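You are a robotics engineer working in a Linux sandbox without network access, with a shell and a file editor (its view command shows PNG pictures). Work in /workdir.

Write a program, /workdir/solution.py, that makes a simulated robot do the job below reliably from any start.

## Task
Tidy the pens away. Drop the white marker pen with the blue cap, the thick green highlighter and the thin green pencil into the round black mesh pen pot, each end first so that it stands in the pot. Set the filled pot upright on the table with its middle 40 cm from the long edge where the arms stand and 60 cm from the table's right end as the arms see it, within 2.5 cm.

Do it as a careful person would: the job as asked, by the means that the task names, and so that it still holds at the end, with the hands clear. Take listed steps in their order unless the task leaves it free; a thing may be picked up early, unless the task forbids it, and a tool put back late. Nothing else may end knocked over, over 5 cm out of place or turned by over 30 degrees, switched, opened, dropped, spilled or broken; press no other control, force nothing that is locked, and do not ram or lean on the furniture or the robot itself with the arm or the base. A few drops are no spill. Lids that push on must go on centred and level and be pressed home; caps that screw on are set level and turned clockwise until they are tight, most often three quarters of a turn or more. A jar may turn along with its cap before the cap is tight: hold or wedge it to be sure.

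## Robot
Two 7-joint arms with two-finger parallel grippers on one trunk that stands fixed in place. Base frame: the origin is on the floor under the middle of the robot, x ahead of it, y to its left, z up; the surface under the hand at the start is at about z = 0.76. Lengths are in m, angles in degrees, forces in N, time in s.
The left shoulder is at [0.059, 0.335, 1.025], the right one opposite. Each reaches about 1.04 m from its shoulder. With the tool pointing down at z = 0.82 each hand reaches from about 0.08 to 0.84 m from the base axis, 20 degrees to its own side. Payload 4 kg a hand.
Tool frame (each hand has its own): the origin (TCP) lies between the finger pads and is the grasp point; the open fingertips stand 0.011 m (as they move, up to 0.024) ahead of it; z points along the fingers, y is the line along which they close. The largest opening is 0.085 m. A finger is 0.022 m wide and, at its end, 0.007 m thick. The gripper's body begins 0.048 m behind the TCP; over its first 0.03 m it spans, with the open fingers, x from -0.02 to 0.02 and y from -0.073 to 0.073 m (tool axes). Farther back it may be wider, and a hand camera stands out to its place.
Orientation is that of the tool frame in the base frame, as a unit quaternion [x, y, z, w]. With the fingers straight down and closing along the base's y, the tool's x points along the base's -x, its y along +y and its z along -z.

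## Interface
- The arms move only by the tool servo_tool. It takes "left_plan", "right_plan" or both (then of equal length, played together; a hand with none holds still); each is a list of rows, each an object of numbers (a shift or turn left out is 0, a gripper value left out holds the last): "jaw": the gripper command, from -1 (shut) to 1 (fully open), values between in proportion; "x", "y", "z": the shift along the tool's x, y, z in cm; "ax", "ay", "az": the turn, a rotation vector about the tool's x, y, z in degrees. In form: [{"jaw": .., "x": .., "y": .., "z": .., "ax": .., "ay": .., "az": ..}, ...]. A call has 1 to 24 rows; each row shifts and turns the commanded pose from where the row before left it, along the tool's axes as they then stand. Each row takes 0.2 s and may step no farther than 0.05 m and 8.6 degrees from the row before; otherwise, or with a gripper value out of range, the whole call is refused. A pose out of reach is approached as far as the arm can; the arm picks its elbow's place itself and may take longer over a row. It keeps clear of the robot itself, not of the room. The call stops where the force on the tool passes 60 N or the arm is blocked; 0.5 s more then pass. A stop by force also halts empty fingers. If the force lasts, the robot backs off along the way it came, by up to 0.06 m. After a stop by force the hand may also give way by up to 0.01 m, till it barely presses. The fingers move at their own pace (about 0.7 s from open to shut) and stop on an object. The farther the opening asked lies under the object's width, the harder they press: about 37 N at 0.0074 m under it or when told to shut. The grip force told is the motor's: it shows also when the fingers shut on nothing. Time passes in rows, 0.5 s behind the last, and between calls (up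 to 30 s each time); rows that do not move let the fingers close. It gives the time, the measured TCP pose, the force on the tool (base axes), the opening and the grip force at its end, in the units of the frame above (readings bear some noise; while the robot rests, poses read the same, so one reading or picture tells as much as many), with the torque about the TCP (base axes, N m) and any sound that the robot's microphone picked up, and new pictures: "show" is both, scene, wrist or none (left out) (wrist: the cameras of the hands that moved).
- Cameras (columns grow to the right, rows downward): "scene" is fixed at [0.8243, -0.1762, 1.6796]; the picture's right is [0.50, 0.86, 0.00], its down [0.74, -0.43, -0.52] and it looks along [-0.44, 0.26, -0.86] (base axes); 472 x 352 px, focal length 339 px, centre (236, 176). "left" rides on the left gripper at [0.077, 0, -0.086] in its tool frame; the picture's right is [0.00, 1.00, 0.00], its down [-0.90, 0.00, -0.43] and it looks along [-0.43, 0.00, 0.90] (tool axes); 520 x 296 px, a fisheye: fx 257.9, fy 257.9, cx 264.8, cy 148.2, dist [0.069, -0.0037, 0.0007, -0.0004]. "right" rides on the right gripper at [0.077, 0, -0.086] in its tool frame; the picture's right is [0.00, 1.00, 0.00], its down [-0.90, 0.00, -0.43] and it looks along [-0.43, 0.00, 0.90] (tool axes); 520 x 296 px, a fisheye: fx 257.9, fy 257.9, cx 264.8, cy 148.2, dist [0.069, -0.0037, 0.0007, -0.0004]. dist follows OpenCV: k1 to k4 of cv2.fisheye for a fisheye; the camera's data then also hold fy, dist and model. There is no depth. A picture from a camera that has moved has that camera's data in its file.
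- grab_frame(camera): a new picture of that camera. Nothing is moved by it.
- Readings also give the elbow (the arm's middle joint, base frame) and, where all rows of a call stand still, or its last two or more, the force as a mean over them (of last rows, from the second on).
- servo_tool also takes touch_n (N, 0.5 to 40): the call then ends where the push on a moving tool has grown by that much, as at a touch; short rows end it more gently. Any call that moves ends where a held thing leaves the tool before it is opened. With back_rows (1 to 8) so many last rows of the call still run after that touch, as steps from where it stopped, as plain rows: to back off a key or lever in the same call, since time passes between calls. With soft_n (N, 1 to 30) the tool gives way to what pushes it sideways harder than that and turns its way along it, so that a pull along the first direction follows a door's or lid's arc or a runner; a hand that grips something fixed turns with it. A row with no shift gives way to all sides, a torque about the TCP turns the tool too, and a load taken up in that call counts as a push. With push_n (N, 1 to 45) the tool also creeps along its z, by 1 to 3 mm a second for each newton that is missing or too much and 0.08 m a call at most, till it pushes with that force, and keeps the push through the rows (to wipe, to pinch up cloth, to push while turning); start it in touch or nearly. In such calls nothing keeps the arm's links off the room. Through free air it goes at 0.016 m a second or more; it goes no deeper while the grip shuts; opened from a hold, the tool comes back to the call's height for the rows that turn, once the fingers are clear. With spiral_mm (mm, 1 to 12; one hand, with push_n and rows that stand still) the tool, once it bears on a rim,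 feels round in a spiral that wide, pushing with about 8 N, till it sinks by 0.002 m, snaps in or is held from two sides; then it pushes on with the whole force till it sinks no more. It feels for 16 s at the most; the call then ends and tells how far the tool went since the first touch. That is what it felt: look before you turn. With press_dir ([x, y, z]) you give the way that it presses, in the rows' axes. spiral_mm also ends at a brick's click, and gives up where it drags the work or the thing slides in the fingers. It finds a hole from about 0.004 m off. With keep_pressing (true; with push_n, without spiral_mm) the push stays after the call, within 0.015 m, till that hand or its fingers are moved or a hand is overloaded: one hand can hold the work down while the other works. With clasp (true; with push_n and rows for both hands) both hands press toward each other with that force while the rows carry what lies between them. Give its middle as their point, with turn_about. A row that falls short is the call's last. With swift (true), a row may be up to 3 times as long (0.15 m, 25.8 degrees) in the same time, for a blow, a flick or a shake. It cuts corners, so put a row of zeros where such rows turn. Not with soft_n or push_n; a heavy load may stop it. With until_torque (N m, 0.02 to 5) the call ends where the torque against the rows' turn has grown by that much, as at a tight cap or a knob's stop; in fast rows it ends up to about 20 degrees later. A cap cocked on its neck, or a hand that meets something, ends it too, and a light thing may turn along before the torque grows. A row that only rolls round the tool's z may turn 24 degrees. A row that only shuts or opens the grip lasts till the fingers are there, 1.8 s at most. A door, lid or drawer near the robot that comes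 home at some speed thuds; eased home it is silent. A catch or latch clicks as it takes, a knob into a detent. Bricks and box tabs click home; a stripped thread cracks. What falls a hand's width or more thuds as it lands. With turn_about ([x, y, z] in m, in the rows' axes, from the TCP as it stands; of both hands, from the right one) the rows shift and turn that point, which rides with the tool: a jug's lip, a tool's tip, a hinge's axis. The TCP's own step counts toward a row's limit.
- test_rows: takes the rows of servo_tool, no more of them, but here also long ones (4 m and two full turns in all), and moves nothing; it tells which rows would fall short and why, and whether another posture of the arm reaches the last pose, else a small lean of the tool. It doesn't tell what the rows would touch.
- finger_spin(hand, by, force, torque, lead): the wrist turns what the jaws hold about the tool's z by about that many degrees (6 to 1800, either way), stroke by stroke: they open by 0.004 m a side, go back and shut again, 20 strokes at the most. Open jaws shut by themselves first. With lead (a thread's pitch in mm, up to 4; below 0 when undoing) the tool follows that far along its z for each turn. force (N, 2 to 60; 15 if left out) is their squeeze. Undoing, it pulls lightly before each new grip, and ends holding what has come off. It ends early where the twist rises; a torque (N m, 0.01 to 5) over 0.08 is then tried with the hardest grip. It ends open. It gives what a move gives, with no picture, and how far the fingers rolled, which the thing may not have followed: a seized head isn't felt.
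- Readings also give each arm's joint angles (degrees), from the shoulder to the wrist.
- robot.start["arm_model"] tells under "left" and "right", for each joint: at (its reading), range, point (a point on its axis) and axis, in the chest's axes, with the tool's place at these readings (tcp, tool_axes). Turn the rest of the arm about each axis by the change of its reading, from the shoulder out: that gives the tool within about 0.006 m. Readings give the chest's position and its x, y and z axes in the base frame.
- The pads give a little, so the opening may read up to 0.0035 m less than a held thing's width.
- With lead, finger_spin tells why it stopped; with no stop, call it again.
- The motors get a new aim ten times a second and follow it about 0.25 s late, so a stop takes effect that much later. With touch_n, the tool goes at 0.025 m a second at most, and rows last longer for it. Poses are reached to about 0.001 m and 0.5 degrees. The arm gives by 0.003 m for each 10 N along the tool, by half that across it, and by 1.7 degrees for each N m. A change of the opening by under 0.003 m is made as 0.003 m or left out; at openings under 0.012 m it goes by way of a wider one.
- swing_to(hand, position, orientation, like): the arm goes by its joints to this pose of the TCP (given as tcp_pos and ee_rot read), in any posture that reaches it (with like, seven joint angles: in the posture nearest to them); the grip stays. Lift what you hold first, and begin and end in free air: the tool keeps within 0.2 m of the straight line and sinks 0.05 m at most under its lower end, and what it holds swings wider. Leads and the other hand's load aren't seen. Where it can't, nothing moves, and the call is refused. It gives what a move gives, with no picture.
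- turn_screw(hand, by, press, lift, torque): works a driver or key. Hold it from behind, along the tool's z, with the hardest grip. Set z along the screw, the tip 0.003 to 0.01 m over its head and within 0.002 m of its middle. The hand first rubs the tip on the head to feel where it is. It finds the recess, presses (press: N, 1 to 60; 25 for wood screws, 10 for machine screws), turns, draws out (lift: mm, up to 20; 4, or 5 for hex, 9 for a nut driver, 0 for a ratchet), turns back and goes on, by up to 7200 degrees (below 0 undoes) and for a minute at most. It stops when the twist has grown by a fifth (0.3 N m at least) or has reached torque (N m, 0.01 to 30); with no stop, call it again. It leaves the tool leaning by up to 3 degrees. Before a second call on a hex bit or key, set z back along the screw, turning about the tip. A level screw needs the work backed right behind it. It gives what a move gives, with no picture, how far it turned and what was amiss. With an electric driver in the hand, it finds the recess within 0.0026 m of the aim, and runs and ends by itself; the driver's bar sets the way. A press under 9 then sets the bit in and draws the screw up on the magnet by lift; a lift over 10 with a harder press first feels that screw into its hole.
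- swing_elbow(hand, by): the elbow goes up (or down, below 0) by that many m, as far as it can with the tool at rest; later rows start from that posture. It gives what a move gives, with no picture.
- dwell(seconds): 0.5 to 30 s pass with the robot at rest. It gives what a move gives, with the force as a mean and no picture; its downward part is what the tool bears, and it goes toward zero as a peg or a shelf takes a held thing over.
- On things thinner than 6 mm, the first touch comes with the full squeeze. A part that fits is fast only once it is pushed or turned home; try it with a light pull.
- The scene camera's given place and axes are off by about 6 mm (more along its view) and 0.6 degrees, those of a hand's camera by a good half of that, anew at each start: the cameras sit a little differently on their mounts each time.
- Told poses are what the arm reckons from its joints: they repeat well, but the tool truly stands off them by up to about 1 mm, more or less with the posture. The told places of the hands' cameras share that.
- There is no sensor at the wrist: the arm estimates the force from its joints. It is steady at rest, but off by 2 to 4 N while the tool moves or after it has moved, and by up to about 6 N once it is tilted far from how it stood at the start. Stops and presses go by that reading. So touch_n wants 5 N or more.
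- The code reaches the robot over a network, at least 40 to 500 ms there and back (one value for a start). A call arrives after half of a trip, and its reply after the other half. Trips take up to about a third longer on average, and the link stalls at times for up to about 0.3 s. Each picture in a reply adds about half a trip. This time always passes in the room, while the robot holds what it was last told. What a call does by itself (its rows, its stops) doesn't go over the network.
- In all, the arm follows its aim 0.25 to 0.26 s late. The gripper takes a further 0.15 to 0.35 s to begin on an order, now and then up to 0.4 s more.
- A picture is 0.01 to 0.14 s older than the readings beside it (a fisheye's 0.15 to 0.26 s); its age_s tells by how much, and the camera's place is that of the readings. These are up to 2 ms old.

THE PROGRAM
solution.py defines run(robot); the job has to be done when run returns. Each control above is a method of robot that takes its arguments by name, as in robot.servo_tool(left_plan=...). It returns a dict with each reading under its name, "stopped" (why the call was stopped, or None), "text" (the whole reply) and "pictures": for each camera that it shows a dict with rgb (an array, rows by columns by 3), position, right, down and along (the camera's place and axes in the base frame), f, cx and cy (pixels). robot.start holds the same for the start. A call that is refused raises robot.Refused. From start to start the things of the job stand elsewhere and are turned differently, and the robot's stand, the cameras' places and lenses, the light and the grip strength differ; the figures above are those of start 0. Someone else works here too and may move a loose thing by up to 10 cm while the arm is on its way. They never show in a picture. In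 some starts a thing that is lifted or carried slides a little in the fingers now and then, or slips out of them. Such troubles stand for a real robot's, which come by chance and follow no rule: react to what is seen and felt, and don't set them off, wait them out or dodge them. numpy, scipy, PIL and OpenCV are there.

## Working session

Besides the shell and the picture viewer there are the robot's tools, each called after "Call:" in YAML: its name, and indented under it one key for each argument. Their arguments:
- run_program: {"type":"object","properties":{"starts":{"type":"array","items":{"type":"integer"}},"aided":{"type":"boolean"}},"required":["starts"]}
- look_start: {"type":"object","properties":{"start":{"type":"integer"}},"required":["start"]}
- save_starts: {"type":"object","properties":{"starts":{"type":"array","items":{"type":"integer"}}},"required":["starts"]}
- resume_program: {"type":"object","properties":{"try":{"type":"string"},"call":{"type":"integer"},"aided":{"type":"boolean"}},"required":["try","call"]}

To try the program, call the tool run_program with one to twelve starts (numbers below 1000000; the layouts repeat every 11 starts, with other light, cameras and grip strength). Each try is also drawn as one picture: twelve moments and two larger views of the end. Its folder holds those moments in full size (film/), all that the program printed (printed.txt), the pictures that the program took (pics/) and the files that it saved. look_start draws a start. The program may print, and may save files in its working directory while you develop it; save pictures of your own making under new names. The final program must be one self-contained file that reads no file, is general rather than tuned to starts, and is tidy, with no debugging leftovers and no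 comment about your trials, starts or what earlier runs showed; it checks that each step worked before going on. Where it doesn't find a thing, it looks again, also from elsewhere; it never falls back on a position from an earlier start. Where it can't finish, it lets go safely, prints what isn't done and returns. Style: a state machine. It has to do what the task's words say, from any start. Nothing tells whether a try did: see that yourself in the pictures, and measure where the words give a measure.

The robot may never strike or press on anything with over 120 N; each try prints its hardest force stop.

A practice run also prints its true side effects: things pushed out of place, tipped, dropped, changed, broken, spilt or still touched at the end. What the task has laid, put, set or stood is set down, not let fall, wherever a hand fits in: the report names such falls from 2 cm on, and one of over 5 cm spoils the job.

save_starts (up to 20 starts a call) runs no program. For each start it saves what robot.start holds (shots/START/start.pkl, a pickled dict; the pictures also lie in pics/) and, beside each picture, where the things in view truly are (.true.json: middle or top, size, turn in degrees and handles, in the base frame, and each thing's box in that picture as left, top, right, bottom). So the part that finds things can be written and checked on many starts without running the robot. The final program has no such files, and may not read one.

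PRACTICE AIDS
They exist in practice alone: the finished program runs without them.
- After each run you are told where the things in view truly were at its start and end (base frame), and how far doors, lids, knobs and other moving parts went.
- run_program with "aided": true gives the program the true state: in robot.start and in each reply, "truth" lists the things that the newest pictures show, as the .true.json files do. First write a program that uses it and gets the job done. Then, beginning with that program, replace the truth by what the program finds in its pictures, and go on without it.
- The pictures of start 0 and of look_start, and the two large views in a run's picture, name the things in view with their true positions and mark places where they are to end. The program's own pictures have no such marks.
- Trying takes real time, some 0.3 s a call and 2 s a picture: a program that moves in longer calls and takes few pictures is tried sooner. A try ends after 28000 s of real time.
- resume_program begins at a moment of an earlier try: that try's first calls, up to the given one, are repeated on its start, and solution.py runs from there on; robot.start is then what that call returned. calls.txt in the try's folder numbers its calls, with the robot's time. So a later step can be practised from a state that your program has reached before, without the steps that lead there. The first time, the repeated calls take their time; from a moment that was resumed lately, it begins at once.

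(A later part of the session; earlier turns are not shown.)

View /workdir/dev/o.png

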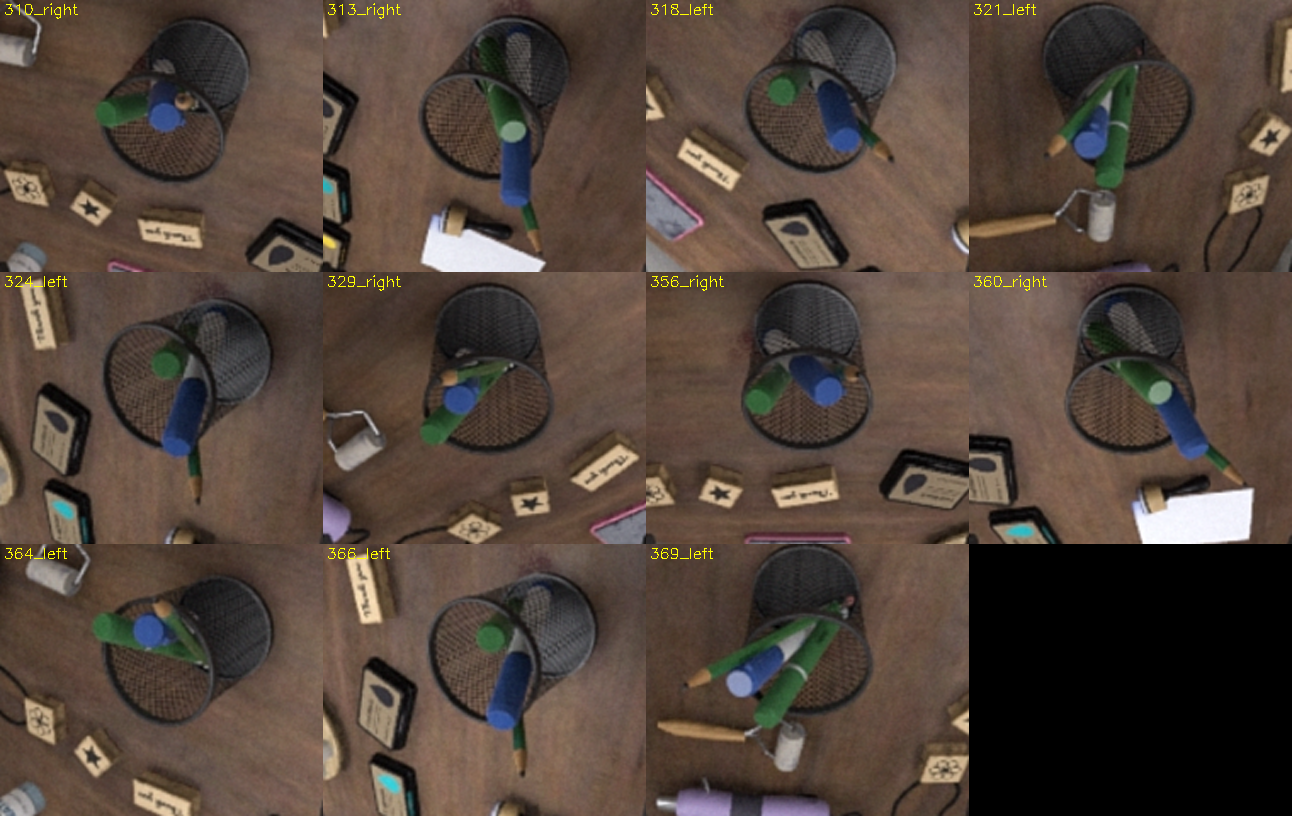

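```bash
cd /workdir && md5sum solution.py dev/final.py && wc -l solution.py && python3 -m py_compile solution.py && echo compiled && grep -nE "open\(|np\.load|pickle|imread|imwrite|\.save\(|truth|dbg" solution.py; ls runs | tail -5; sed -n 1,40p solution.py
```

```text
d4eaec934f035cd731159a285bb6ea72  solution.py
d4eaec934f035cd731159a285bb6ea72  dev/final.py
1503 solution.py
compiled
021_start31416
021_start52713
021_start654321
021_start77014
021_start90512
"""Drop three pens into the pen pot, then set the pot on its spot on the table.

Everything is found with the two hand cameras. One hand works while the other watches the pot.
Lengths are in metres and angles in radians, unless a name or a comment says otherwise.
"""
from collections import Counter
from contextlib import suppress
from dataclasses import dataclass
from itertools import cycle

import cv2
import numpy as np
from scipy.spatial.distance import cdist
from scipy.spatial.transform import Rotation

TABLE_Z = 0.76
GOAL_FROM_EDGE, GOAL_FROM_END = 0.40, 0.60
POT_RADIUS, POT_INNER, POT_HEIGHT, POT_FLOOR = 0.040, 0.037, 0.098, 0.005
MAX_OPENING = 0.085
FINGERTIP, HALF_PAD = 0.024, 0.011
CAMERA_AT, CAMERA_PITCH = np.array([0.077, 0.0, -0.086]), np.radians(25.5)
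HANDS = ("right", "left")
OTHER = {"right": "left", "left": "right"}
UP = np.array([0.0, 0.0, 1.0])
FINGERS_DOWN = np.diag([-1.0, 1.0, -1.0])


# ---------------------------------------------------------------- geometry

def norm(v):
    return np.sqrt((np.asarray(v) ** 2).sum(-1))


def unit(v):
    return np.asarray(v, float) / (norm(v)[..., None] + 1e-12)


def level(azimuth):
    """Horizontal unit vectors."""
    return np.stack([np.cos(azimuth), np.sin(azimuth), np.zeros_like(azimuth)], -1)
```

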